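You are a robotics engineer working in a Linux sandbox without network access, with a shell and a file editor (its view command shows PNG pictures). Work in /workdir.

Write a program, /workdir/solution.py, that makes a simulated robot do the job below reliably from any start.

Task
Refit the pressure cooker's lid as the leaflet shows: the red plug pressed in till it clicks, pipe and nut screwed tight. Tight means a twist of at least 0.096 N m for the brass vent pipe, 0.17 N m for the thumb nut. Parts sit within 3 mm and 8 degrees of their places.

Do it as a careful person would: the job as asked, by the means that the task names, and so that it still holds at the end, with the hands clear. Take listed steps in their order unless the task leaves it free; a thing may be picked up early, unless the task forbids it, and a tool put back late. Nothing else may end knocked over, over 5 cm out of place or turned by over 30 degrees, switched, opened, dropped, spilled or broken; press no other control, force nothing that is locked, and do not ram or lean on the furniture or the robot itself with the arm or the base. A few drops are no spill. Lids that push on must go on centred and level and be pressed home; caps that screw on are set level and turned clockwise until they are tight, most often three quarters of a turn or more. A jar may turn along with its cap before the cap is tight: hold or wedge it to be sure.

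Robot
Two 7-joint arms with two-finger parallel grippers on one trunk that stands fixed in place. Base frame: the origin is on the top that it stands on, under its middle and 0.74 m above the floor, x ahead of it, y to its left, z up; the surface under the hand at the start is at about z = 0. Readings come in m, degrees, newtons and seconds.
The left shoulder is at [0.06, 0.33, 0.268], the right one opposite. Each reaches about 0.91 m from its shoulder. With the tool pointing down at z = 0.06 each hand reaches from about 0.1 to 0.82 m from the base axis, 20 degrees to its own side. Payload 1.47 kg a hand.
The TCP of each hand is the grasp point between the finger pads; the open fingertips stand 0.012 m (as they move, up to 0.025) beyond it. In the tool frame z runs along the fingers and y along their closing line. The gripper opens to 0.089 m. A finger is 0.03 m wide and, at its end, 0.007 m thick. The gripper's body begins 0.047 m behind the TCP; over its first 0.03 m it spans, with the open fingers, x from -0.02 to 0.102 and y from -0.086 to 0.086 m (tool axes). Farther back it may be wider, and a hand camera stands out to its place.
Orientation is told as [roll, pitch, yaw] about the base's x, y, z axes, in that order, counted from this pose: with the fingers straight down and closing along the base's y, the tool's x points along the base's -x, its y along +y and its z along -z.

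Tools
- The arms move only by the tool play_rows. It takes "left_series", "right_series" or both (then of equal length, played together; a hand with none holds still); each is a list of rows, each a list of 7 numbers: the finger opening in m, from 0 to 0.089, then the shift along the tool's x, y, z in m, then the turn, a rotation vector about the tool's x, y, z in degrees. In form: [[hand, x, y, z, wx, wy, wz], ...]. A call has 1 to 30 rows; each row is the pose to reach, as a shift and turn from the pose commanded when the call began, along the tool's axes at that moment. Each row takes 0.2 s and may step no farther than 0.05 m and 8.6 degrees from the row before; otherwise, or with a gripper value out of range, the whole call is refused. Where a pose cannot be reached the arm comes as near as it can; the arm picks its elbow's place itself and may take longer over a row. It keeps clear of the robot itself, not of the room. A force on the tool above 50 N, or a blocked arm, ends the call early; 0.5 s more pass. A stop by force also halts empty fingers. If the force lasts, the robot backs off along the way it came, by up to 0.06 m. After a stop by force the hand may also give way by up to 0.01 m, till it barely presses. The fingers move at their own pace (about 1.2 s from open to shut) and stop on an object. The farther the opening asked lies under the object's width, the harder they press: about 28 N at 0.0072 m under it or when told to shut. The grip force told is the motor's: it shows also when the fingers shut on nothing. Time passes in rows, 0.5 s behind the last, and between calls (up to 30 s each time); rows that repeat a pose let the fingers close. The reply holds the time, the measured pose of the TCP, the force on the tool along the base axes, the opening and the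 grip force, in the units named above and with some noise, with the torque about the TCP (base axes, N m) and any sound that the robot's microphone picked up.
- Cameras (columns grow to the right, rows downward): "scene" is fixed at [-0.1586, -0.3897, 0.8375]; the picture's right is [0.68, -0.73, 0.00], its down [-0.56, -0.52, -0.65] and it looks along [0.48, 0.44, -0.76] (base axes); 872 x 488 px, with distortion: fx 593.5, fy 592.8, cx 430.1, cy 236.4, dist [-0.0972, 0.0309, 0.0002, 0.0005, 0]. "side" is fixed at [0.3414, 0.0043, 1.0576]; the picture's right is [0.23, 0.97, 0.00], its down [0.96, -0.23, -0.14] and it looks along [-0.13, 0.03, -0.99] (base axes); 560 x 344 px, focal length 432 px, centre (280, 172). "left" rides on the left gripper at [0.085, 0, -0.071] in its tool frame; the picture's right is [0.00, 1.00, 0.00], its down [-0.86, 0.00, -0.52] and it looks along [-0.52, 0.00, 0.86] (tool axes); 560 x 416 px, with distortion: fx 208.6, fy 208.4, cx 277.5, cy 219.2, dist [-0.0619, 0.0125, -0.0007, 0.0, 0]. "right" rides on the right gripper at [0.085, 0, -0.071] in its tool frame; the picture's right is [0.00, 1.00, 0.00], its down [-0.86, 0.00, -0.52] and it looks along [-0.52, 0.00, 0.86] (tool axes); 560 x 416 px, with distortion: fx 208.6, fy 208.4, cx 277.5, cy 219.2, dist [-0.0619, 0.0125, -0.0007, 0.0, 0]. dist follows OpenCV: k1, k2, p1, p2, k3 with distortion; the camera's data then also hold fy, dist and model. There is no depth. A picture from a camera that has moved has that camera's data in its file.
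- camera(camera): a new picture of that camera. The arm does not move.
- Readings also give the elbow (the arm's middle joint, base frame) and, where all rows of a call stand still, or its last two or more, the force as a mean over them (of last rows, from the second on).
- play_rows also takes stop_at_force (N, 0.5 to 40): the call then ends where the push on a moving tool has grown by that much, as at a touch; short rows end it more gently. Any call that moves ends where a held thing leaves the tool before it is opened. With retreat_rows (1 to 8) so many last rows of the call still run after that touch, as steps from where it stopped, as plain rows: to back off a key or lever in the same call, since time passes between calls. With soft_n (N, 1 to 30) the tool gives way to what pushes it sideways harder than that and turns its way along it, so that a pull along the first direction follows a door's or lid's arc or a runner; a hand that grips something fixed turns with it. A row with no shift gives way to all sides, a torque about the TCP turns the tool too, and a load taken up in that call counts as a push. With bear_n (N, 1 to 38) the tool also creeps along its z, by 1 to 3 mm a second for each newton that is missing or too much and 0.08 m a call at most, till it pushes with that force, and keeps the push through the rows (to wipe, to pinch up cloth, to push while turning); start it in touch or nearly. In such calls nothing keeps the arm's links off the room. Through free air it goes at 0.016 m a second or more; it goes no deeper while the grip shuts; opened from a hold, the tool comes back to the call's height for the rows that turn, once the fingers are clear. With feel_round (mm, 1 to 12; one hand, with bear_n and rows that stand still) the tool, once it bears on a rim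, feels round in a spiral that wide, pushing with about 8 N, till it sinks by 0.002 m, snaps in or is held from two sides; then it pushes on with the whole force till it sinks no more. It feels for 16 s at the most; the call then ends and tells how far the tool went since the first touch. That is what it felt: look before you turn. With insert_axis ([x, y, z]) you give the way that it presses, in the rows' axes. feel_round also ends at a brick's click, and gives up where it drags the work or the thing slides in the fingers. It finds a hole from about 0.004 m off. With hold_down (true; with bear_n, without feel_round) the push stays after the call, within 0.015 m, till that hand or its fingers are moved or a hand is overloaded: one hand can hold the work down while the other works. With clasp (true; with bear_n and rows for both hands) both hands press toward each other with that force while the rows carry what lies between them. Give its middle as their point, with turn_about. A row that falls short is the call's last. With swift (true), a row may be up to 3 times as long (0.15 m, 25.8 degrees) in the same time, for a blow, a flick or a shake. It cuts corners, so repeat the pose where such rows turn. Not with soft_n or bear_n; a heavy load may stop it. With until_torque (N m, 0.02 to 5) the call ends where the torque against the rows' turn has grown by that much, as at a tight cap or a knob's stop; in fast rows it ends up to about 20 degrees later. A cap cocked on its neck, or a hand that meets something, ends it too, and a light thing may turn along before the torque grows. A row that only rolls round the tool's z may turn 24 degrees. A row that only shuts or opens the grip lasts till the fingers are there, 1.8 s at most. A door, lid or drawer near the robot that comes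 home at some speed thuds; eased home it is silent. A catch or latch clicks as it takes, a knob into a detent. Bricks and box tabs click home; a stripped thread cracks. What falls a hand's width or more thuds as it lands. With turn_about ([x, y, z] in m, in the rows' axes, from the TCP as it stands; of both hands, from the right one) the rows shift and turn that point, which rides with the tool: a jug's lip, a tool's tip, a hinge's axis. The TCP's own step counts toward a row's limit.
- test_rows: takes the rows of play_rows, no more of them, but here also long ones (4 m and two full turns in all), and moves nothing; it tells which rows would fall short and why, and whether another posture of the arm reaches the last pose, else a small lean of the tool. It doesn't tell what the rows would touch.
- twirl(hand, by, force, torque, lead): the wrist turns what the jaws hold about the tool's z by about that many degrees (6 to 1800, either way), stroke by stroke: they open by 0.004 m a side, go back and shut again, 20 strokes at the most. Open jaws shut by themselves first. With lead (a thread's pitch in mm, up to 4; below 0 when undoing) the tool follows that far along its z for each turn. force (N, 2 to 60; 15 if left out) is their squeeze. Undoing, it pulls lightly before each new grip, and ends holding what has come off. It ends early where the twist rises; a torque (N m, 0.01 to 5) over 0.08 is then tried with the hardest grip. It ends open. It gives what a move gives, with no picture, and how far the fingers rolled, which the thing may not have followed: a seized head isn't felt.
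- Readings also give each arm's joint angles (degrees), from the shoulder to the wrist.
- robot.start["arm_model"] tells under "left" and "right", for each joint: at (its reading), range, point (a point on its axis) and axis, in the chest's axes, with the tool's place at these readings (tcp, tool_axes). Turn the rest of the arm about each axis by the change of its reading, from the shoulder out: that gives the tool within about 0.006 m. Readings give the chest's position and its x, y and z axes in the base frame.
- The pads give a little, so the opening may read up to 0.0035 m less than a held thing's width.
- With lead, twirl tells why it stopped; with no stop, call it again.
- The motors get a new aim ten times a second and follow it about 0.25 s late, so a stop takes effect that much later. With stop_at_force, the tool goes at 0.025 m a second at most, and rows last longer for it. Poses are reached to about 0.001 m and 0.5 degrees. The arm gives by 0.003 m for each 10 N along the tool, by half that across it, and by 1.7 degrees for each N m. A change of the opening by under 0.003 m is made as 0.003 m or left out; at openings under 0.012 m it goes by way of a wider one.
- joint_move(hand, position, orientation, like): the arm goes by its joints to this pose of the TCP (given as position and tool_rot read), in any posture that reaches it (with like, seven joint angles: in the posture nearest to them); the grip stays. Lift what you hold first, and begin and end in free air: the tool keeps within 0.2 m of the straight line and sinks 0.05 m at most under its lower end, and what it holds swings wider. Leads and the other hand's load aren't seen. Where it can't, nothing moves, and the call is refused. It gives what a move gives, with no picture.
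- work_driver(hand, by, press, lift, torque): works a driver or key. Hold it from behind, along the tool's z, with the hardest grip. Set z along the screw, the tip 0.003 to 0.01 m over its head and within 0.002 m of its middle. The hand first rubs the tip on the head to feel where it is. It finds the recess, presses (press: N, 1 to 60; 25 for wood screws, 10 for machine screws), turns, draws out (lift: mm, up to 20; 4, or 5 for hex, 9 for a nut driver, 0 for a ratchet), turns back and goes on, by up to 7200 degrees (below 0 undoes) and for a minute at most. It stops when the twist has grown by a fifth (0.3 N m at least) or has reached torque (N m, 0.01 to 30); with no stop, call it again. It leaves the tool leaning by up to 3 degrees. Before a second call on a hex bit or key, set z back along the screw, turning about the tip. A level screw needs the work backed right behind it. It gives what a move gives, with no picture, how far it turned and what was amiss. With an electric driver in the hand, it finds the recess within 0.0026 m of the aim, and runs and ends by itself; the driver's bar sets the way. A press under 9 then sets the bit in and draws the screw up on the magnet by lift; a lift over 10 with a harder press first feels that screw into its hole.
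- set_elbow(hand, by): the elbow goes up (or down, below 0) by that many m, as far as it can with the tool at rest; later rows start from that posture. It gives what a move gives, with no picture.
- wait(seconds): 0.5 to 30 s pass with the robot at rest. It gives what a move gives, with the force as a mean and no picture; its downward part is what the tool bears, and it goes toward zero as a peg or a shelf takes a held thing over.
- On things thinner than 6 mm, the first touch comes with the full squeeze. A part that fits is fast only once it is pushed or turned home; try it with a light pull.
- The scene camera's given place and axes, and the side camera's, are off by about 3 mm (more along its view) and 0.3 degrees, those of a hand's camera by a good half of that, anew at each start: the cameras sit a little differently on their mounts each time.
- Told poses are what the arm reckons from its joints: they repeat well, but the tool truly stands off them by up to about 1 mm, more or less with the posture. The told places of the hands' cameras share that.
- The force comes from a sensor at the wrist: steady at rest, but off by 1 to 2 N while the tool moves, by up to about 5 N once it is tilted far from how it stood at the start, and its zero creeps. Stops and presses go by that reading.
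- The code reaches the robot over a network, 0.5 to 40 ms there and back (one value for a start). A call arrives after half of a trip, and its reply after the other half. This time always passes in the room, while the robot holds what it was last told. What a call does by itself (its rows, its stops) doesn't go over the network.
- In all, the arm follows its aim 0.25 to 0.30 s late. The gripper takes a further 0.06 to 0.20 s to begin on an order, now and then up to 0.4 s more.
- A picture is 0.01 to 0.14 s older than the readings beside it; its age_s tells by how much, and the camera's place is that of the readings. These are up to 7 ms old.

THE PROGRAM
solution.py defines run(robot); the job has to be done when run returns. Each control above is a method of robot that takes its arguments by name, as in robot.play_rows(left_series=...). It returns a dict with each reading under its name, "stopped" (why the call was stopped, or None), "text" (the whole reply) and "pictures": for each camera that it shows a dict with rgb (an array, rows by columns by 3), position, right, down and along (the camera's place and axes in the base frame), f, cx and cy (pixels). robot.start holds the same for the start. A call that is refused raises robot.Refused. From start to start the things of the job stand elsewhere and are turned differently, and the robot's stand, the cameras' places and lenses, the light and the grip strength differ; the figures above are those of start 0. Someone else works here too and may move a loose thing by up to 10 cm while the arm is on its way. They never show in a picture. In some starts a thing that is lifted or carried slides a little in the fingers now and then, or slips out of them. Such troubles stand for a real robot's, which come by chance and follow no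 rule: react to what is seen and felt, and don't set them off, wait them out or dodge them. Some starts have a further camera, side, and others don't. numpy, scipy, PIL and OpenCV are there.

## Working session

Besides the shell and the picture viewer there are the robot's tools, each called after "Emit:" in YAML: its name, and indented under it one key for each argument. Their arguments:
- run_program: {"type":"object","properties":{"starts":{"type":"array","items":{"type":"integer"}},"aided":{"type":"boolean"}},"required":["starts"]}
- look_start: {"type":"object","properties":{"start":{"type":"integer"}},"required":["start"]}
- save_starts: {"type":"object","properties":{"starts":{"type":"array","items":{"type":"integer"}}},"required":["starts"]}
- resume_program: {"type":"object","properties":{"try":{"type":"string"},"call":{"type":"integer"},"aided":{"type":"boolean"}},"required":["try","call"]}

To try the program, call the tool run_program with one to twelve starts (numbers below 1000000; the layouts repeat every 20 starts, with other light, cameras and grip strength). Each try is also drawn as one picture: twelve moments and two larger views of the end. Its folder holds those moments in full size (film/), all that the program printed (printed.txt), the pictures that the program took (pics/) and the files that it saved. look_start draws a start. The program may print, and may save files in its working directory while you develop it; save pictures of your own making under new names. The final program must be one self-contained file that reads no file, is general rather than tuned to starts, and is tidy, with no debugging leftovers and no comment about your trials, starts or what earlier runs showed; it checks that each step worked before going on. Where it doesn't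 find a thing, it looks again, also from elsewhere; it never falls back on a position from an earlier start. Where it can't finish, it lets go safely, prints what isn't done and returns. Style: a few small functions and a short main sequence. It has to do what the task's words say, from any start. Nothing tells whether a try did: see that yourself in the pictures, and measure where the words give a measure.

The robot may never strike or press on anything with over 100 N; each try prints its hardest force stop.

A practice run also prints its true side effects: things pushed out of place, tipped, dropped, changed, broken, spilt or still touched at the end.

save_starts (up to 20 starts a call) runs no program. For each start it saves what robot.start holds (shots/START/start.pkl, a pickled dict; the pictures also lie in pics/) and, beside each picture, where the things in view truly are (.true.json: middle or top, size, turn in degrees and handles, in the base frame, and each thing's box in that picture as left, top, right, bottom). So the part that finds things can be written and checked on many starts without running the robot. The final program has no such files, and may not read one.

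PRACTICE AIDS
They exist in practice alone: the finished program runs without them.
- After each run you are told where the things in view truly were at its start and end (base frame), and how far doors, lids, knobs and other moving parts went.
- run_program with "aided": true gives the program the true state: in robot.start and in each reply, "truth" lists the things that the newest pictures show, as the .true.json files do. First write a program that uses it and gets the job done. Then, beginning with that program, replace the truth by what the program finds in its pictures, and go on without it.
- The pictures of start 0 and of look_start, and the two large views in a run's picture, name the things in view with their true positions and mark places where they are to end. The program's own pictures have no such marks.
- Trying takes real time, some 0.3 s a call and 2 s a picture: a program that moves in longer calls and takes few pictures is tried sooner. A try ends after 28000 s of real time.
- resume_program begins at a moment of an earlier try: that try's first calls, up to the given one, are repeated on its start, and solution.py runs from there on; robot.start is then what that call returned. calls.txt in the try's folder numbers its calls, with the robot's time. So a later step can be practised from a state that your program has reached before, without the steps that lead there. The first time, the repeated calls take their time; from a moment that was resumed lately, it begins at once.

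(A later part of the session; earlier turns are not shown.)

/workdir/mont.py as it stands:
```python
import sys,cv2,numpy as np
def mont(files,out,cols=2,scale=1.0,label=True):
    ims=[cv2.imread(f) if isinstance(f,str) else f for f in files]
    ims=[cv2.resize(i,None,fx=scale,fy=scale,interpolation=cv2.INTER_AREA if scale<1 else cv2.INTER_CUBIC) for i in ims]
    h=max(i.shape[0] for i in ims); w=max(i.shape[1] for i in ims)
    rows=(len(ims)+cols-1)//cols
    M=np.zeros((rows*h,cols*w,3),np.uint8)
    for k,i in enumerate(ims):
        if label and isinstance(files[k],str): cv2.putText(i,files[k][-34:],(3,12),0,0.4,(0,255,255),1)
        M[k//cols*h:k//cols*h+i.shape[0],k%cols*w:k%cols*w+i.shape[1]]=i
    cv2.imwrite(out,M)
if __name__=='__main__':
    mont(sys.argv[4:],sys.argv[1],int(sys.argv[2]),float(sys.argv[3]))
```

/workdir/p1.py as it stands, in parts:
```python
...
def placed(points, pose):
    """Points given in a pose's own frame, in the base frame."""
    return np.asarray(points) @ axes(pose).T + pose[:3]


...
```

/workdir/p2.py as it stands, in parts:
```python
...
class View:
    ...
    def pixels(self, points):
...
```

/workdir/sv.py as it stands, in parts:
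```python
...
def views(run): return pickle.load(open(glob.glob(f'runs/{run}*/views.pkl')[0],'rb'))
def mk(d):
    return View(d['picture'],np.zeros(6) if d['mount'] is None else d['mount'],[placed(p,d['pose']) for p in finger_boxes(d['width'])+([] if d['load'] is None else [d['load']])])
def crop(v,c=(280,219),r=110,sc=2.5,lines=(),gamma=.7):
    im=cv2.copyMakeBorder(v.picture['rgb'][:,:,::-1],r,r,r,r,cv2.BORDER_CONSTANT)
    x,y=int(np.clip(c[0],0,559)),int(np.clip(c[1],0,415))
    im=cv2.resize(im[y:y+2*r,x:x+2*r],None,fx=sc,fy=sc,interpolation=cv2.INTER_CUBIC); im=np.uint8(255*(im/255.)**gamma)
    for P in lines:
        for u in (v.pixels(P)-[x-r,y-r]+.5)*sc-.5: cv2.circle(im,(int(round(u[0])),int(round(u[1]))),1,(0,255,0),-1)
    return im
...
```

```bash
cd /workdir && cat p4.py dbg.py
```

```text
# ---------------------------------------------------------------------- job

LOOKOUTS = [(0.27, 0.22, 0.26), (0.26, 0.08, 0.22), (0.3, 0.38, 0.22)]


class Job:
    def __init__(self, robot):
        self.robot = robot
        self.hands = [Hand(robot, 'left'), Hand(robot, 'right')]
        self.table = Table(self.hands)
        self.table.learn(self.view(hand, robot.start['pictures'][hand.name]) for hand in self.hands)
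        self.held = None        # hand, name and move of the part that was taken last

    # looking

    def view(self, hand, picture=None):
        picture = picture or hand.picture()
        solids = finger_boxes(hand.width) + ([] if hand.load is None else [hand.load])
        return View(picture, hand.mount, [placed(points, hand.pose) for points in solids])

    def look_round(self, hand, spot, twists):
        """Views from one spot with the wrist turned by these angles."""
        self.make_room(hand)
        views = []
        for twist in twists if hand.twist(hand.pose) > 0 else twists[::-1]:
            self.travel(hand, np.r_[spot, hand.bearing(spot) + 180 + twist, 0])
            views.append(self.view(hand))
        return views

    def survey(self, wanted):
        """Look over the table, from further places if need be, till these things are found."""
        table, views = self.table, {}
        for lookout in LOOKOUTS:
            for hand in sorted(self.hands, key=Hand.parked):
                spot = np.multiply(lookout, [1, hand.side, 1])
                views.update(dict.fromkeys(self.look_round(hand, spot, (135, 45, -45, -135)), hand))
            table.learn(views, afresh=True)
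            if table.find('lid', views):
                for hand in sorted(self.hands, key=Hand.parked):
                    hand.mount.any() or self.tried(self.calibrate, hand)
            if 'lid' in table.things:
                for view, hand in views.items():
                    view.mounted(hand.mount)
                table.learn(views, afresh=True)
                for name in ('plug', 'pipe', 'pin', 'handle', 'weight', 'nut'):
                    name in table.seated or table.find(name, views)
            missing = [name for name in ('lid', *wanted) if name not in table.things]
            if not missing:
                return
        raise Setback(f'not found: {", ".join(missing)}')

    def calibrate(self, hand):
        """Measure how the hand's camera sits, from three views of the lid."""
        views = self.look_round(hand, np.r_[self.table.things['lid'][:2], 0.15], (110, 0, -110))
        if not self.table.find('lid', views):
            raise Setback('the lid is not where it was')
        hand.mount, self.table.things['lid'] = measure_mount(self.table.lid, views, self.table.things['lid'])

    def sight_lid(self, hand, view):
        """Measure the lid anew; if it has moved, look for it from higher up and return false."""
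        lid = refine(self.table.lid, [view], self.table.things['lid'])
        if agreement(self.table.lid, lid, [view]) > 0.5:
            self.table.things['lid'] = lid
            return True
        if not self.table.find('lid', self.look_round(hand, np.r_[hand.pose[:2], 0.27], (90, 0, -90))):
            raise Setback('the lid is not where it was')
        return False

    # moving

    def travel(self, hand, pose, name=None):
        """Take the hand through free air to a pose; name is the part that it goes to."""
        if 'lid' in self.table.things:
            legs = Space(self.table.heights(name)).route(hand, hand.pose, pose, hand.width, hand.load)
        else:
            up = np.r_[hand.pose[:2], max(hand.pose[2], 0.26), hand.pose[3:]]
            legs = [steps(hand.pose, up), hand.swing(up, pose)]
        if legs is None:
            raise Setback(f'no free way for the {hand.name} hand')
        hand.move(legs)

    def park(self, hand):
        if not hand.parked():
            self.travel(hand, hand.parking())
            hand.straighten()

    def make_room(self, hand):
        for other in self.hands:
            if other is not hand:
                self.park(other)

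    def options(self, name, aside):
        """Grips and goals for a part: to its seat, else onto its foot, else to a better place."""
        pose = self.table.things[name]
        if pose[4] == 90:
            yield righting_grips(name, pose), partial(resting_goals, pitch=0)
        elif not aside:
            yield plain_grips(name, pose, centred=True), seat_goals
        yield plain_grips(name, pose, centred=False), partial(resting_goals, pitch=pose[4])

    def plan(self, name, aside):
        """A hand and the best move that it can make with the part."""
        spot = self.table.things[name][:2]
        awkward = lambda hand: abs(np.linalg.norm(spot - hand.base) - 0.25) + 0.08 * hand.parked()
        for grips, goals in self.options(name, aside):
            for hand in sorted(self.hands, key=awkward):
                space = Space(self.table.heights(name))
                moves = ranked(space, hand, grips)
                if moves:
                    self.make_room(hand)
                for move, legs in islice(reachable(space, hand, moves), 3):
                    move = first_goal(space, hand, name, goals(self.table, hand, name, move), hover(move.grip), legs)
                    if move:
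                        return hand, move
        raise Setback(f'the {name} is out of reach')

    # handling

    def pick(self, hand, name, move):
        """Go to a part, look and take it; returns the move as made, or None if it needs a new plan."""
        hand.grip(move.gap)
        self.travel(hand, hover(move.grip), name)
        views = [self.view(hand)]
        self.table.learn(views)
        if not self.table.find(name, views):
            raise Setback(f'the {name} is not where it was')
        seen = self.table.things[name]
        seen[3] = move.part[3] + wrap(seen[3] - move.part[3])
        grip = carried(move.grip, move.part, seen)
        if (np.any(np.abs(seen - move.part) > [0.012, 0.012, 0.003, 15, 0])
                or not Space(self.table.heights(name)).room(steps(hover(grip), grip, 0.015), move.gap)):
            return None
        hand.settle(shifted(grip, [0, 0, 0.04]))
        if hand.feel(grip, 4):
            raise Setback(f'the fingers met something at the {name}')
        hand.settle(grip)
        move = move._replace(grip=hand.pose, part=seen)
        hand.grip(move.width - 0.005 if name in ('plug', 'pin', 'weight') else 0)
        hand.load, self.held = held_points(name, move), (hand, name, move)
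        del self.table.things[name]
        self.check_hold()
        hand.go(raised(hand.pose, 0.01))
        hand.go(hover(hand.pose))
        return move

    def check_hold(self):
        hand, name, move = self.held
        if abs(hand.width - move.width) > 0.004:
            raise Setback(f'the {name} is not in the fingers')

    def let_go(self):
        hand, _, move = self.held
        hand.grip(np.clip(hand.width + 0.006, move.gap, 0.089))
        hand.load = None
        hand.go(hover(hand.pose))

    def put_down(self, move):
        hand, name, _ = self.held
        down = hand.wound(carried(move.grip, move.part, move.goal))
        self.travel(hand, raised(down, HOVER))
        hand.go(raised(down, 0.015))
        if hand.width < 0.002:
            raise Setback(f'the {name} is not in the fingers')
        hand.feel(raised(down, -0.0015), 2.5)
        self.let_go()
        self.table.things[name] = move.goal * [1, 1, 1, name == 'handle' or move.goal[4] == 90, 1]

    def fetch(self, name, aside=False):
        """Get a part into a hand, ready for its seat; or, with aside, just move it to a free spot."""
        for _ in range(7):
            if name not in self.table.things or 'lid' not in self.table.things:
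                self.survey([name])
            hand, move = self.plan(name, aside)
            if not hand.mount.any():
                self.calibrate(hand)
                continue
            move = self.pick(hand, name, move)
            if move and move.goal[2] > LID_TOP:
                return
            if move:
                self.put_down(move)
                if aside:
                    return
        raise Setback(f'no good grip on the {name}')

    def aim(self):
        """Look at lid and part from over the seat; returns the hand's pose with the part resting there."""
        hand, name, move = self.held
        for _ in range(3):
            down = self.seated_hand()
            self.travel(hand, shifted(down, [0, 0.06 * (name == 'handle'), HOVER]))
            self.check_hold()
            view, pose = self.view(hand), hand.pose
            if self.sight_lid(hand, view) and np.linalg.norm(self.seated_hand()[:2] - down[:2]) < 0.015:
                break
        else:
            raise Setback('the lid cannot be measured')
        expected = carried(move.part, move.grip, pose)
        along, across = offset(SHAPES[name], View(view.picture, hand.mount), expected, pose, (0.012, 0.0016))
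        if abs(along) > 0.003:
            raise Setback(f'the {name} has slid in the fingers')
        down = shifted(self.seated_hand(), [-0.7 * along, -across, 0])
        if name == 'nut':
            stud = self.table.lid.stud(self.table.things['lid'])
            down[:2] += offset(STUD, view, stud, np.zeros(5), (0.0032, 0.0032))
        return down

    def seated_hand(self):
        hand, name, move = self.held
        seat = raised(self.table.seat(name), PARTS[name].proud)
        if name != 'handle':
            seat[3] = move.goal[3]
        return hand.wound(carried(move.grip, move.part, seat))

    def insert(self, down):
        """Lower the held part into its seat, feeling for the way in if it lands on the rim."""
        hand, name, _ = self.held
        drop = PARTS[name].depth - PARTS[name].proud
        hand.go(raised(down, HOVER))
        hand.settle(raised(down, drop + 0.004))
        if hand.feel(raised(down, -0.004), 3):
            for push in ({'bear_n': 6}, {'bear_n': 7, 'feel_round': 3}, None):
                if abs(hand.pose[2] - down[2]) < 0.2 * drop + 0.001:
                    return True
                if push and hand.pose[2] > down[2]:
                    hand.roll([0] * 10, **push)
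        hand.go(raised(hand.pose, HOVER))
        return False

    def touch(self, hand, name):
        """Bring the shut fingertips down on a seated part; returns how high it stands over its place."""
        top = np.r_[raised(self.table.seat(name), SHAPES[name].height / 2 + TIP)[:3], hand.pose[3], 0]
        hand.grip(0)
        hand.go(raised(top, 0.02))
        hand.feel(raised(top, -0.005), 2.5)
        return hand.pose[2] - top[2]

    def press_home(self, hand):
        for force in (15, 25, 32, 38, 38):
            if 'snap' not in hand.sounds and 'click' not in hand.sounds:
                hand.roll([0] * 4, bear_n=force)
        return 'snap' in hand.sounds or 'click' in hand.sounds

    def regrip(self, pose):
        """Open, turn back to a pose and shut again; returns the wrist's reading with no twist on it."""
        hand, name, _ = self.held
        hand.grip(PARTS[name].width + 0.008)
        back = hand.pose[3] - pose[3]
        hand.roll(np.linspace(0, back, int(abs(back) / 22) + 2)[1:])
        hand.settle(pose)
        zero = hand.moment[2]
        hand.grip(0)
        self.check_hold()
        return zero

    def tighten(self, pose):
        """Turn on slowly, pressing the lid down, till the twist is well over what the part needs."""
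        hand, name, _ = self.held
        for press in (10, 14, 18, 14):
            zero, twist = self.regrip(pose), 0
            for _ in range(5):
                hand.roll([1.5, 3, 4.5], bear_n=press)
                if hand.pose[2] < pose[2] - 0.004:
                    break
                twist = hand.moment[2] - zero
                if twist > 1.25 * PARTS[name].torque:
                    return True
            if twist < 0.05:
                break
        return False

    def screw(self):
        """Run the part down its thread stroke by stroke, and tighten it."""
        hand, name, move = self.held
        level = PARTS[name].seat[2] + PARTS[name].bite + TIP + 0.0028
        start = np.r_[hand.pose[:2], level, hand.pose[3], 0]
        if hand.gap > 0:
            self.regrip(start)
        for _ in range(3600 // move.stroke):
            stopped = hand.roll(np.arange(12, move.stroke + 1, 12), bear_n=4, until_torque=0.09)
            if stopped and self.tighten(start):
                return
            self.regrip(start)
        raise Setback(f'the {name} does not get tight')

    def clear_for_handle(self):
        """Move the nut aside if the handle would come to lie over it."""
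        nut = self.table.things.get('nut')
        covered = footprint(placed(SHAPES['handle'].points, self.table.seat('handle')), 0.04)
        if nut is not None and covered[cells(nut)]:
            self.fetch('nut', aside=True)

    def set_in(self, name):
        if name == 'handle':
            self.clear_for_handle()
        self.fetch(name)
        self.held[0].sounds = ''
        if not (self.insert(self.aim()) or self.insert(self.aim())):
            raise Setback(f'the {name} does not go into its seat')
        self.table.seated.append(name)

    def come_back(self):
        """Bring the hand round the seated part again, to finish what a setback broke off."""
        hand, name, move = self.held
        self.make_room(hand)
        hand.grip(opening(move.width))
        for _ in range(2):
            self.travel(hand, raised(self.seated_hand(), HOVER))
            self.sight_lid(hand, self.view(hand))
        hand.go(raised(self.seated_hand(), 0.04))
        if hand.feel(self.seated_hand()):
            raise Setback(f'the fingers met something at the {name}')

    def check_seated(self):
        """Feel that the part stands at its height; the plug is then pressed home."""
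        hand, name, _ = self.held
        excess = self.touch(hand, name) - 0.001 * (name == 'plug')
        clicked = name != 'plug' or (abs(excess) < 0.003 and self.press_home(hand))
        hand.go(hover(hand.pose))
        if excess < -0.003 or (excess > 0.003 and not PARTS[name].torque):
            self.table.seated.remove(name)
            self.table.things[name] = raised(self.table.seat(name), max(excess, 0))
        if abs(excess) > 0.003 or not clicked:
            raise Setback(f'the {name} is not home')

    def fit(self, name):
        if name in self.table.seated:
            self.come_back()
        else:
            self.set_in(name)
        if PARTS[name].torque:
            self.screw()
        self.let_go()
        if name != 'handle':
            self.check_seated()

    def recover(self):
        """Get the hands empty and up again after a setback."""
        if self.held and self.held[0].load is not None:
            hand, name, move = self.held
            if name in self.table.seated or hand.width < 0.002 or hand.pose[2] < move.grip[2] + 0.005:
                self.let_go()
            else:
                goals = resting_goals(self.table, hand, name, move, move.part[4])
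                self.put_down(first_goal(Space(self.table.heights()), hand, name, goals, hand.pose)
                              or move._replace(goal=move.part))
        for hand in self.hands:
            if hand.pose[2] < 0.095:
                hand.go(hover(hand.pose))

    def withdraw(self, hand):
        if hand.load is not None:
            self.let_go()
        self.park(hand)

    def tried(self, step, *args):
        """Make a step; if it meets a setback, say so and return false."""
        try:
            step(*args)
        except (Setback, self.robot.Refused) as setback:
            print(f'Setback: {setback}')
            return False
        return True

    def persist(self, name):
        """Fit a part, beginning afresh after each setback; true once it is home."""
        for _ in range(5):
            if self.tried(self.fit, name):
                return True
            self.tried(self.recover) or self.tried(self.recover)
        return False


def run(robot):
    job, to_do = Job(robot), list(PARTS)
    job.tried(job.survey, PARTS)
    while to_do and job.persist(to_do[0]):
        to_do.pop(0)
    for hand in sorted(job.hands, key=Hand.parked):
        job.tried(job.withdraw, hand)
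    print(f'Not done: {", ".join(to_do)}.' if to_do else 'The lid is refitted.')


# ---- development only
import pickle as _pk, time as _tm, traceback as _tb, functools as _ft
np.set_printoptions(precision=4, suppress=True, linewidth=200)
_S = {'truth': {}, 'views': [], 'calls': 0, 't': 0, 'tests': 0}
_SHORT = {'small cooker lid': 'lid', 'yellow pressure pin': 'pin', 'valve weight': 'weight', 'black lid handle': 'handle',
          'red safety plug': 'plug', 'brass vent pipe': 'pipe', 'thumb nut': 'nut', 'leaflet': 'leaflet', 'valve board': 'board'}
def _f(v):
    if isinstance(v, np.ndarray) and v.shape == (5,): return '[%.1f %.1f %.1f %.1f %.0f]' % (*(v[:3] * 1e3), *v[3:])
    if isinstance(v, Hand): return v.name[0].upper()
    if isinstance(v, Move): return 'Move(grip%s w%.0f/%.0f goal%s %d)' % (_f(v.grip), v.width * 1e3, v.gap * 1e3, _f(v.goal), v.stroke)
    if isinstance(v, tuple): return '(' + ' '.join(map(_f, v)) + ')'
    if isinstance(v, (float, np.floating)): return '%.4f' % v
    if isinstance(v, (list, View, dict)): return type(v).__name__
    return str(v)
def _tr(n):
    t = _S['truth'].get(n)
    return '' if not t else '<%s %.0f %.0f f%.0f y%.0f t%.0f>' % (n, t['centre'][0] * 1e3, t['centre'][1] * 1e3, t['foot_top_z'][0] * 1e3, t['yaw'], t['tilt'])
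_L = []
def _log(*a): _L.append(' '.join(map(str, ('c%d t%.0f' % (_S['calls'], _S['t']), *a))))
class _Robot:
    def __init__(s, r): s.r = r; s.start = r.start; s.Refused = r.Refused
    def __getattr__(s, k):
        def call(**kw):
            _S['calls'] += 1
            try: r = getattr(s.r, k)(**kw)
            except s.r.Refused as e:
                _log('REFUSED', k, str(e)[:150]); raise
            _S['t'] = r.get('time', _S['t'])
            if k == 'test_rows':
                _S['tests'] += 1
                if 'every row' not in r['text']: _log('  test:', r['text'][:130].replace('\n', ' '))
            if k == 'camera':
                _S['now'] = {_SHORT[t['name']]: t for t in r.get('truth') or []}; _S['truth'].update(_S['now'])
            _S['w'] = (r.get('left_finger_gap'), r.get('right_finger_gap'))
            if r.get('heard'): _log('HEARD', r['heard'])
            opts = {a: b for a, b in kw.items() if 'series' not in a}
            if k == 'play_rows' and (r['stopped'] or 'bear_n' in opts):
                h = 'left' if 'left_series' in kw else 'right'
                _log('    ', opts, (np.array(r[h + '_position']) * 1e3).round(1), r[h + '_tool_rot'][2], 'F', r[h + '_wrist_force'], 'Mz', r[h + '_moment'][2], 'gap', r[h + '_finger_gap'], (r['stopped'] or '').replace('stopped in row', 'r').replace(' (%s hand)' % h, '')[:40])
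            return r
        return call
def _wrap(cls, name, extra=lambda *a: '', n=9):
    fn = getattr(cls, name)
    def w(self, *a, **k):
        out = fn(self, *a, **k)
        _log(name, *map(_f, a[:n]), '->', _f(out), extra(self, *a))
        return out
    setattr(cls, name, w)
_view = Job.view
def _v(self, hand, picture=None):
    v = _view(self, hand, picture)
    _S['views'].append(dict(call=_S['calls'], hand=hand.name, picture={k: x for k, x in v.picture.items()}, pose=hand.pose, width=hand.width, mount=hand.mount,
                            load=hand.load, truth=_S.get('now'), things=dict(self.table.things), seated=list(self.table.seated), held=getattr(self,'held',None) and (self.held[1], tuple(self.held[2]))))
    return v
Job.view = _v
_measure = measure
def measure(*a):
    out = _measure(*a); _S.setdefault('scores', []).append(round(float(out[0]), 2)); return out
_wrap(Table, 'find', lambda s, n, v: '%s %s %s' % (_f(s.things.get(n)), _tr(n), _S.pop('scores', '')))
_wrap(Job, 'sight_lid', lambda s, h, v: '%s %s agree %.2f' % (_f(s.table.things['lid']), _tr('lid'), _S['ag']))
_agreement = agreement
def agreement(*a):
    _S['ag'] = _agreement(*a); return _S['ag']
_wrap(Job, 'calibrate', lambda s, h: '%s %s %s' % (h.mount, _f(s.table.things['lid']), _tr('lid')))
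_wrap(Job, 'plan')
_wrap(Job, 'pick', lambda s, h, n, m: 'w %.4f' % h.width, 2)
_wrap(Job, 'put_down', n=0)
_wrap(Job, 'aim', lambda s: _tr(s.held[1]) + _f(carried(s.held[2].part, s.held[2].grip, s.held[0].pose)) + ' off %s' % (_S['off'] * 1e3).round(1))
_wrap(Job, 'insert', lambda s, d: _f(s.held[0].pose))
_ho = offset
def offset(*a):
    out = _ho(*a)
    if a[0] is STUD: _log('stud', (out * 1e3).round(1)); return out
    _S['off'] = out
    if abs(out[0]) > .003: _log('off', out, _f(a[2]), [_tr(n) for n in SHAPES if SHAPES[n] is a[0]])
    return out
_wrap(Job, 'touch'); _wrap(Job, 'tighten'); _wrap(Job, 'fit')
_init = Setback.__init__
def _si(self, *a): _log('SETBACK', *a, _S.get('w')); _S.setdefault('sb', []).append('c%d %s' % (_S['calls'], a[0])); _init(self, *a)
Setback.__init__ = _si
_run = run
def run(robot):
    t0 = _tm.time()
    try: _run(_Robot(robot))
    except Exception: print(_tb.format_exc()[-1500:]); _S.setdefault('sb', []).append('CRASH')
    open('log.txt', 'w').write('\n'.join(_L) + '\n')
    _pk.dump(_S['views'], open('views.pkl', 'wb'))
    print('END calls %d tests %d t %.0f real %.0f' % (_S['calls'], _S['tests'], _S['t'], _tm.time() - t0), 'cpu %.0f' % _tm.process_time())
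```

```bash
cd /workdir && ls runs | tail -30 && cat rp.py sv.py && grep -n "SETBACK\|HEARD\|^c[0-9]* t[0-9]* fit\|plan " runs/025_start2/log.txt | cut -c1-220
```

```text
017_start0
018_start0
019_start1
019_start6
020_start0
021_start0
022_start0
023_start0
023_start10
023_start4
024_start10
024_start12
024_start2
024_start3
024_start4
024_start5
025_start1
025_start11
025_start12
025_start13
025_start2
025_start3
025_start4
025_start5
025_start6
025_start7
025_start8
025_start9
026_start12
027_start12
"""offline replay helpers: state(run, call) -> job with fake robot"""
import sys,glob,pickle
exec(open('p1.py').read()+open('p2.py').read()+open('p3.py').read()+open('p4.py').read())
from mont import mont
np.set_printoptions(precision=4, suppress=True, linewidth=200)
def views(run): return pickle.load(open(glob.glob(f'runs/{run}/views.pkl')[0],'rb'))
def mk(d):
    return View(d['picture'],np.zeros(6) if d['mount'] is None else d['mount'],[placed(p,d['pose']) for p in finger_boxes(d['width'])+([] if d['load'] is None else [d['load']])])
class Fake:
    class Refused(Exception): pass
    def __init__(s,st): s.start=st
def state(run,call):
    D=views(run); s=int(run.split('start')[1])%20
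    job=Job(Fake(pickle.load(open(f'shots/{s}/start.pkl','rb'))))
    job.table.bare[:]=False
    job.table.learn(mk(d) for d in D if d['call']<=call and (d['pose'][2]>.2))
    last=[d for d in D if d['call']<=call][-1]
    nxt=[d for d in D if d['call']>call]
    src=nxt[0] if nxt else last
    job.table.things.update(src['things']); job.table.seated.extend(src['seated'])
    for d in D:
        if d['call']<=call:
            for n,p in d['things'].items(): job.table.bare|=footprint(placed(job.table.shapes[n].points,p),.012)
    return job
def hmap(job,name=None,sc=2):
    h=job.table.heights(name)
    im=cv2.applyColorMap(np.uint8(np.clip(np.sqrt(h/.15),0,1)*255),cv2.COLORMAP_JET); im[h==0]=255
    for n,p in job.table.things.items():
        c=cells(p[:3]); cv2.putText(im,n[:3],(int(c[1]),int(c[0])),0,.3,(0,0,0)) if 0 else cv2.circle(im,(int(c[1]),int(c[0])),2,(0,0,0),-1)
    return cv2.resize(im[::-1,::-1],None,fx=sc,fy=sc,interpolation=cv2.INTER_NEAREST)
"""sv.py RUN calls... : crops of stored views about the tool's target, with the believed things drawn in"""
import sys,glob,pickle
exec(open('p1.py').read()+open('p2.py').read()+open('p3.py').read())
from mont import mont
def views(run): return pickle.load(open(glob.glob(f'runs/{run}*/views.pkl')[0],'rb'))
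def mk(d):
    return View(d['picture'],np.zeros(6) if d['mount'] is None else d['mount'],[placed(p,d['pose']) for p in finger_boxes(d['width'])+([] if d['load'] is None else [d['load']])])
def crop(v,c=(280,219),r=110,sc=2.5,lines=(),gamma=.7):
    im=cv2.copyMakeBorder(v.picture['rgb'][:,:,::-1],r,r,r,r,cv2.BORDER_CONSTANT)
    x,y=int(np.clip(c[0],0,559)),int(np.clip(c[1],0,415))
    im=cv2.resize(im[y:y+2*r,x:x+2*r],None,fx=sc,fy=sc,interpolation=cv2.INTER_CUBIC); im=np.uint8(255*(im/255.)**gamma)
    for P in lines:
        for u in (v.pixels(P)-[x-r,y-r]+.5)*sc-.5: cv2.circle(im,(int(round(u[0])),int(round(u[1]))),1,(0,255,0),-1)
    return im
if __name__=='__main__':
    D=views(sys.argv[1]); o=[]
    print([d['call'] for d in D])
    for c in sys.argv[2:]:
        d=min(D,key=lambda d:abs(d['call']-int(c))); im=crop(mk(d)); cv2.putText(im,str(d['call']),(5,20),0,.7,(0,255,255),2); o.append(im)
    mont(o,'v/a.png',3)
12:c64 t100 plan plug False -> (L Move(grip[394.6 95.7 34.5 150.0 0] w18/32 goal[173.8 -15.4 38.5 -41.7 0] 0)) 
23:c93 t147 HEARD snap
25:c95 t149 fit plug -> None 
26:c97 t149 plan pin False -> (L Move(grip[459.4 173.7 36.5 165.0 0] w13/27 goal[206.9 34.2 37.5 -48.6 0] 0)) 
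36:c125 t185 fit pin -> None 
37:c127 t185 plan pipe False -> (L Move(grip[465.5 85.3 28.0 224.4 0] w19/33 goal[370.0 90.0 9.3 52.3 90] 0)) 
42:c150 t211 plan pipe False -> (L Move(grip[385.9 110.6 29.6 52.3 50] w6/26 goal[370.0 90.0 18.5 232.3 0] 0)) 
47:c176 t247 plan pipe False -> (L Move(grip[370.0 90.0 36.5 135.0 0] w19/33 goal[222.0 -10.7 51.5 70.4 0] 180)) 
66:c247 t364 fit pipe -> None 
107:c292 t374 plan weight False -> (L Move(grip[154.2 240.4 41.2 150.0 -20] w29/43 goal[340.0 90.0 16.0 79.4 0] 0)) 
112:c314 t402 plan weight False -> (L Move(grip[340.0 90.0 40.0 135.0 0] w29/43 goal[221.8 -10.9 66.0 -19.6 0] 0)) 
121:c343 t438 fit weight -> None 
125:c351 t446 plan handle False -> (R Move(grip[226.5 -208.0 28.0 208.7 0] w31/45 goal[370.0 -300.0 8.0 95.5 0] 0)) 
130:c373 t474 plan handle False -> (R Move(grip[374.8 -349.8 28.0 95.5 0] w28/42 goal[307.8 -86.8 38.0 1399.2 0] 0)) 
135:c391 t501 SETBACK the handle has slid in the fingers (None, None)
138:c400 t510 plan handle False -> (R Move(grip[365.3 -250.2 28.0 275.4 0] w28/42 goal[305.9 -88.6 38.0 1398.5 0] 0)) 
143:c416 t527 SETBACK the handle has slid in the fingers (None, None)
146:c425 t536 plan handle False -> (R Move(grip[365.2 -250.2 28.0 275.5 0] w28/42 goal[306.0 -88.8 38.0 1398.4 0] 0)) 
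151:c443 t555 SETBACK the handle has slid in the fingers (None, None)
154:c452 t564 plan handle False -> (R Move(grip[365.3 -250.2 28.0 275.5 0] w28/42 goal[305.9 -88.5 38.0 1398.5 0] 0)) 
162:c477 t594 fit handle -> None 
203:c522 t602 plan nut False -> (R Move(grip[186.6 -393.6 31.6 150.0 -20] w25/39 goal[370.0 -300.0 7.0 125.5 0] 0)) 
208:c542 t628 plan nut False -> (R Move(grip[370.0 -300.0 28.0 180.0 0] w25/39 goal[273.4 -59.6 59.0 141.7 0] 180)) 
211:c557 t646 HEARD thud
213:c557 t646 SETBACK the right hand did not get through: stopped in row 5 (right hand): the held thing left the tool; the commanded pose is now the measured one (0.0, 0.0)
216:c590 t702 plan nut False -> (R Move(grip[347.6 -238.1 28.0 195.0 0] w25/39 goal[273.5 -59.9 59.0 126.7 0] 180)) 
229:c619 t741 SETBACK the nut does not go into its seat (0.0, 0.0244)
232:c628 t749 plan nut False -> (R Move(grip[370.0 -300.0 28.0 180.0 0] w25/39 goal[273.0 -59.5 59.0 141.8 0] 180)) 
264:c784 t1005 SETBACK the nut does not get tight (0.0, 0.0244)
287:c929 t1244 SETBACK the nut does not get tight (0.0, 0.0241)
310:c1061 t1474 SETBACK the nut does not get tight (0.0, 0.0241)
```

```bash
cd /workdir && cat t22.py t23.py && cat runs/025_start2/printed.txt | tail -30
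```

```text
"""hover views: measure target near its true place"""
from rp import *
import time
runs=[r.split('/')[1] for r in sorted(glob.glob('runs/*/views.pkl')) if any(a in r for a in sys.argv[1:])]
for run in runs:
  for d in views(run):
    if d['load'] is None and d['pose'][2]<.14 and d['truth']:
        tip=placed([0,0,-.1],d['pose'])
        c=[(np.linalg.norm(np.array(t['centre'])-tip),n) for n,t in d['truth'].items() if n in SHAPES and n not in d['seated']]
        if not c or min(c)[0]>.06: continue
        n=min(c)[1]; t=d['truth'][n]; v=mk(d); sh=SHAPES[n]; t0=time.time()
        res=[]
        for pitch,yaws in sh.attitudes:
            s,p=match(sh,[v],np.array(t['centre'][:2])+.002,0,pitch,yaws)
            p=refine(sh,[v],p); res.append((s,agreement(sh,p,[v]),p))
        tot=[.7*s+.3*a for s,a,p in res]; k=int(np.argmax(tot)); p=res[k][2]; ok=(p[4]==90)==(45<t['tilt']<135)
        print(run,d['call'],n,'tilt',t['tilt'],'OK ' if ok else 'BAD',' '.join('%.2f/%.2f'%r[:2] for r in res),'margin %.2f'%(abs(tot[0]-tot[-1])),'err',((p[:2]-t['centre'][:2])*1e3).round(1),'yaw %.0f/%.0f'%(wrap(p[3]),t['yaw']) if p[4] or n=='handle' else '','%.1fs'%(time.time()-t0))
"""survey groups: find everything from scratch"""
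from rp import *
import rp,time
runs=[r.split('/')[1] for r in sorted(glob.glob('runs/*/views.pkl')) if any(a in r for a in sys.argv[1:])]
sc=[]
_m=rp.measure
def m(*a):
    o=_m(*a); sc.append(round(float(o[0]),2)); return o
rp.measure=m
for run in runs:
  D=views(run); G=[]; g=[]
  for d in D[2:]:
    if .21<d['pose'][2]<.265 and d['load'] is None and (not g or abs(g[0]['pose'][2]-d['pose'][2])<.01): g.append(d)
    else: g=[]
    if len(g)==8: G.append(g); g=[]
  M={d['hand']:d['mount'] for d in D}
  for d in D: d['mount']=M[d['hand']]
  print({k:v is not None for k,v in M.items()})
  for g in G[:1]:
    s=int(run.split('start')[1])%20
    job=Job(Fake(pickle.load(open(f'shots/{s}/start.pkl','rb')))); T=job.table; T.bare[:]=False
    V=[mk(d) for d in g]; T.learn(V); T.seated.extend(g[-1]['seated']); tr={}
    for d in g: tr.update(d['truth'] or {})
    out=[]
    for n in ('lid','plug','pipe','pin','handle','weight','nut'):
        if n in T.seated: continue
        sc.clear(); ok=T.find(n,V); t=tr.get(n); p=T.things.get(n); sc.sort(reverse=True)
        if not t: out.append(f'{n} ?'); continue
        e=np.linalg.norm(p[:2]-t['centre'][:2])*1e3 if ok else 999
        bad=e>5 or (p[4]==90)!=(45<t['tilt']<135) or (n in('lid','handle') and abs(wrap(p[3]-t['yaw']))>5)
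        out.append('%s%s %.0f %.2f/%.2f%s'%('**' if bad else '',n,e,sc[0],sc[1],'' if not bad or not ok else str(p.round(3))))
    print(run,g[-1]['call'],' | '.join(out))
Setback: the handle has slid in the fingers
Setback: the handle has slid in the fingers
Setback: the handle has slid in the fingers
Setback: the right hand did not get through: stopped in row 5 (right hand): the held thing left the tool; the commanded pose is now the measured one
Setback: the nut does not go into its seat
Setback: the nut does not get tight
Setback: the nut does not get tight
Setback: the nut does not get tight
Not done: nut.
END calls 1065 tests 119 t 1483 real 3079 cpu 53
```

```bash
cd /workdir && sed -n 206,270p runs/025_start2/log.txt | cut -c1-240; ls runs/025_start2 runs/025_start2/film | head -40
```

```text
c538 t625      {'stop_at_force': 2.5} [ 370.2 -299.3   31.4] -84.5 F [-0.2, -0.6, 0.7] Mz 0.02 gap 0.0248 r 4: the force on the tool changed by as
c540 t628 put_down -> None 
c542 t628 plan nut False -> (R Move(grip[370.0 -300.0 28.0 180.0 0] w25/39 goal[273.4 -59.6 59.0 141.7 0] 180)) 
c548 t635 find nut list -> True [371.0 -302.3 7.0 0.0 0] <nut 370 -301 f0 y-34 t0> [0.89]
c555 t643 pick R nut -> Move(grip[370.7 -302.1 27.7 179.9 0] w25/39 goal[273.4 -59.6 59.0 141.7 0] 180) w 0.0248
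c557 t646 HEARD thud
c557 t646      {} [ 366.1 -237.8  135.8] -144.4 F [-0.7, -0.5, 0.7] Mz -0.01 gap 0.0 r 5: the held thing left the tool; the c
c557 t646 SETBACK the right hand did not get through: stopped in row 5 (right hand): the held thing left the tool; the commanded pose is now the measured one (0.0, 0.0)
c585 t689 find lid dict -> True [221.0 -13.6 13.2 318.6 0] <lid 220 -12 f0 y-41 t0> [0.66]
c585 t689 find nut dict -> True [347.6 -238.1 7.0 0.0 0] <nut 347 -237 f0 y125 t180> [0.84, 0.32, 0.3, 0.43, 0.0]
c590 t702 plan nut False -> (R Move(grip[347.6 -238.1 28.0 195.0 0] w25/39 goal[273.5 -59.9 59.0 126.7 0] 180)) 
c595 t709 find nut list -> True [347.2 -238.0 7.0 0.0 0] <nut 347 -237 f0 y125 t180> [0.87]
c601 t716 pick R nut -> Move(grip[347.1 -238.0 27.7 194.9 0] w25/39 goal[273.5 -59.9 59.0 126.7 0] 180) w 0.0244
c605 t722 sight_lid R View -> True [220.8 -13.1 13.2 319.0 0] <lid 220 -12 f0 y-41 t0> agree 0.73
c605 t722 stud [-0.7  0.2]
c605 t722 aim -> [272.0 -58.0 79.7 321.6 0] <nut 274 -60 f127 y-110 t180>[273.3 -60.2 134.4 126.6 0] off [ 1.8 -0.2]
c609 t728 insert [272.0 -58.0 79.7 321.6 0] -> False [271.9 -58.5 150.7 321.4 -0]
c612 t730 sight_lid R View -> True [220.5 -13.3 13.2 318.7 0] <lid 220 -13 f0 y-42 t0> agree 0.74
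c612 t730 stud [-0.9  0.4]
c612 t730 aim -> [271.3 -58.5 79.7 321.6 0] <nut 274 -59 f127 y-109 t180>[273.5 -59.3 133.9 127.0 -0] off [ 1.7 -0.1]
c617 t737      {'stop_at_force': 3} [271.8 -58.1  86.1] -38.6 F [-0.8, -0.3, 0.4] Mz 0.01 gap 0.0244 r 4: the force on the tool changed by as
c618 t740      {'bear_n': 6} [271.6 -58.   73.4] -38.5 F [-2.2, -1.6, 6.4] Mz 0.02 gap 0.0244 
c619 t741 insert [271.3 -58.5 79.7 321.6 0] -> False [270.8 -58.5 146.3 321.4 0]
c619 t741 SETBACK the nut does not go into its seat (0.0, 0.0244)
c624 t747      {'stop_at_force': 2.5} [ 370.  -300.    27.4] -84.4 F [-0.2, -0.6, 0.7] Mz 0.01 gap 0.0244 r 4: the force on the tool changed by as
c626 t749 put_down -> None 
c628 t749 plan nut False -> (R Move(grip[370.0 -300.0 28.0 180.0 0] w25/39 goal[273.0 -59.5 59.0 141.8 0] 180)) 
c634 t756 find nut list -> True [370.5 -301.8 7.0 0.0 0] <nut 370 -301 f0 y-156 t180> [0.87]
c642 t766 pick R nut -> Move(grip[370.5 -301.8 27.9 179.9 -0] w25/39 goal[273.0 -59.5 59.0 141.8 0] 180) w 0.0248
c646 t772 sight_lid R View -> True [220.3 -13.5 13.2 318.4 0] <lid 220 -13 f0 y-42 t0> agree 0.71
c646 t772 stud [-0.8  0.3]
c646 t772 aim -> [271.0 -58.5 79.9 321.7 -0] <nut 273 -60 f126 y-19 t180>[272.9 -58.9 133.1 141.8 0] off [ 1.9 -0.5]
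c650 t778 insert [271.0 -58.5 79.9 321.7 -0] -> False [271.2 -58.7 150.3 321.7 -0]
c653 t780 sight_lid R View -> True [220.2 -13.8 13.2 318.2 0] <lid 219 -13 f0 y-42 t0> agree 0.73
c653 t780 stud [-0.7  0.2]
c653 t780 aim -> [270.9 -59.2 79.9 321.7 -0] <nut 273 -60 f127 y-19 t179>[272.7 -59.9 134.1 141.8 -0] off [ 1.8 -0.3]
c658 t786      {'stop_at_force': 3} [270.9 -58.6  77.6] -38.4 F [-0.6, -0.7, 0.9] Mz 0.01 gap 0.0244 r 4: the force on the tool changed by as
c658 t786 insert [270.9 -59.2 79.9 321.7 -0] -> True [270.9 -58.6 77.6 321.6 -0]
c659 t790      {'bear_n': 4, 'until_torque': 0.09} [270.9 -59.9  76.9] 141.4 F [-0.6, -1.9, 5.0] Mz 0.02 gap 0.0244 
c666 t802      {'bear_n': 4, 'until_torque': 0.09} [271.  -59.3  74.8] 141.1 F [-0.7, -3.6, 5.0] Mz 0.02 gap 0.0244 
c673 t814      {'bear_n': 4, 'until_torque': 0.09} [271.1 -58.3  75.1] 141.4 F [-1.6, 1.3, 3.2] Mz 0.0 gap 0.0244 
c680 t825      {'bear_n': 4, 'until_torque': 0.09} [271.  -58.6  75.1] 141.2 F [-1.2, -0.8, 3.9] Mz 0.02 gap 0.0241 
c687 t837      {'bear_n': 4, 'until_torque': 0.09} [271.  -58.7  75.6] 141.3 F [-0.1, -4.2, 5.7] Mz 0.03 gap 0.0241 
c694 t848      {'bear_n': 4, 'until_torque': 0.09} [270.6 -58.1  75.5] 141.3 F [-3.3, 0.1, 3.9] Mz 0.03 gap 0.0241 
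c701 t860      {'bear_n': 4, 'until_torque': 0.09} [271.4 -58.4  75.2] 141.4 F [-1.8, 0.3, 3.8] Mz 0.01 gap 0.0241 
c706 t869      {'bear_n': 4, 'until_torque': 0.09} [270.8 -57.9  75.1] 141.4 F [-1.5, -0.8, 3.8] Mz 0.01 gap 0.0244 
c712 t880      {'bear_n': 4, 'until_torque': 0.09} [270.8 -58.   74.9] 141.5 F [-1.0, 0.8, 3.2] Mz 0.0 gap 0.0241 
c718 t890      {'bear_n': 4, 'until_torque': 0.09} [271.4 -58.7  74.7] 141.2 F [-1.4, -0.7, 4.4] Mz 0.01 gap 0.0244 
c725 t901      {'bear_n': 4, 'until_torque': 0.09} [271.  -58.   74.1] 141.3 F [-1.5, -0.3, 3.8] Mz 0.01 gap 0.0244 
c732 t913      {'bear_n': 4, 'until_torque': 0.09} [271.2 -58.6  75.3] 141.3 F [-1.7, -0.6, 3.8] Mz 0.02 gap 0.0244 
c737 t922      {'bear_n': 4, 'until_torque': 0.09} [271.  -58.7  75.2] 141.5 F [-0.7, -1.1, 3.7] Mz 0.0 gap 0.0244 
c742 t932      {'bear_n': 4, 'until_torque': 0.09} [271.1 -58.4  75.4] 141.5 F [-1.4, -0.6, 4.4] Mz 0.03 gap 0.0241 
c749 t944      {'bear_n': 4, 'until_torque': 0.09} [271.1 -57.9  74.6] 141.3 F [-0.7, -0.1, 3.3] Mz 0.03 gap 0.0241 
c754 t953      {'bear_n': 4, 'until_torque': 0.09} [271.  -58.5  75.1] 141.3 F [-0.6, 0.6, 3.5] Mz 0.02 gap 0.0241 
c761 t965      {'bear_n': 4, 'until_torque': 0.09} [271.2 -57.8  75.1] 141.1 F [-2.0, -1.2, 4.3] Mz 0.04 gap 0.0241 
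c766 t975      {'bear_n': 4, 'until_torque': 0.09} [270.9 -58.5  75.1] 141.0 F [-1.5, -1.9, 4.8] Mz 0.02 gap 0.0244 
c773 t987      {'bear_n': 4, 'until_torque': 0.09} [270.9 -58.2  74.8] 141.5 F [-1.8, 0.9, 5.7] Mz 0.01 gap 0.0241 
c780 t999      {'bear_n': 4, 'until_torque': 0.09} [271.5 -58.7  75.3] 141.3 F [-1.6, -1.4, 3.7] Mz 0.03 gap 0.0241 
c784 t1005 SETBACK the nut does not get tight (0.0, 0.0244)
c790 t1010 sight_lid R View -> True [219.8 -12.9 13.2 318.1 0] <lid 219 -12 f0 y-42 t0> agree 0.70
c793 t1012 sight_lid R View -> True [219.7 -13.0 13.2 318.1 0] <lid 219 -12 f0 y-42 t0> agree 0.72
c800 t1026      {'bear_n': 4, 'until_torque': 0.09} [272.4 -59.1  75.2] 141.5 F [-1.8, 0.4, 3.2] Mz 0.02 gap 0.0241 
c807 t1038      {'bear_n': 4, 'until_torque': 0.09} [272.5 -59.7  75.3] 141.0 F [-1.3, -0.7, 4.1] Mz 0.03 gap 0.0241 
c814 t1049      {'bear_n': 4, 'until_torque': 0.09} [272.2 -59.9  74.3] 141.1 F [-1.1, -0.5, 1.5] Mz 0.02 gap 0.0241 
c821 t1061      {'bear_n': 4, 'until_torque': 0.09} [272.8 -59.8  75. ] 141.5 F [-1.3, -1.4, 4.2] Mz 0.02 gap 0.0241 
runs/025_start2:
calls.txt
film
film.png
log.txt
pics
printed.txt
solution.py
views.pkl

runs/025_start2/film:
00_0s.png
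01_46s.png
02_94s.png
03_150s.png
04_240s.png
05_369s.png
06_506s.png
07_699s.png
08_861s.png
09_1061s.png
10_1241s.png
11_1483s.png
```

```bash
cd /workdir && cat > t25.py <<'EOF'
"""crops of hover views by part & tilt"""
from rp import *
from sv import crop
name=sys.argv[1]
runs=[r.split('/')[1] for r in sorted(glob.glob('runs/*/views.pkl')) if any(a in r for a in sys.argv[2:])]
up=[];dn=[]
for run in runs:
  for d in views(run):
    if d['load'] is None and d['pose'][2]<.14 and d['truth'] and name in d['truth'] and name not in d['seated']:
        t=d['truth'][name]
        tip=placed([0,0,-.1],d['pose'])
        if np.linalg.norm(np.array(t['centre'])-tip)>.1: continue
        v=mk(d); c=v.pixels(np.array(t['centre']))
        if not (0<c[0]<560 and 0<c[1]<360): continue
        im=crop(v,c,r=32,sc=4.5); cv2.putText(im,'%s %d t%.0f'%(run.replace('start',''),d['call'],t['tilt']),(3,15),0,.5,(0,255,255),1)
        (dn if t['tilt']>135 else up if t['tilt']<45 else []).append(im)
print(len(up),len(dn))
mont(dn[:10]+up[::max(1,len(up)//5)][:5],'v/a.png',5)
EOF
python3 t25.py nut 025 024
```

```text
22 2
```

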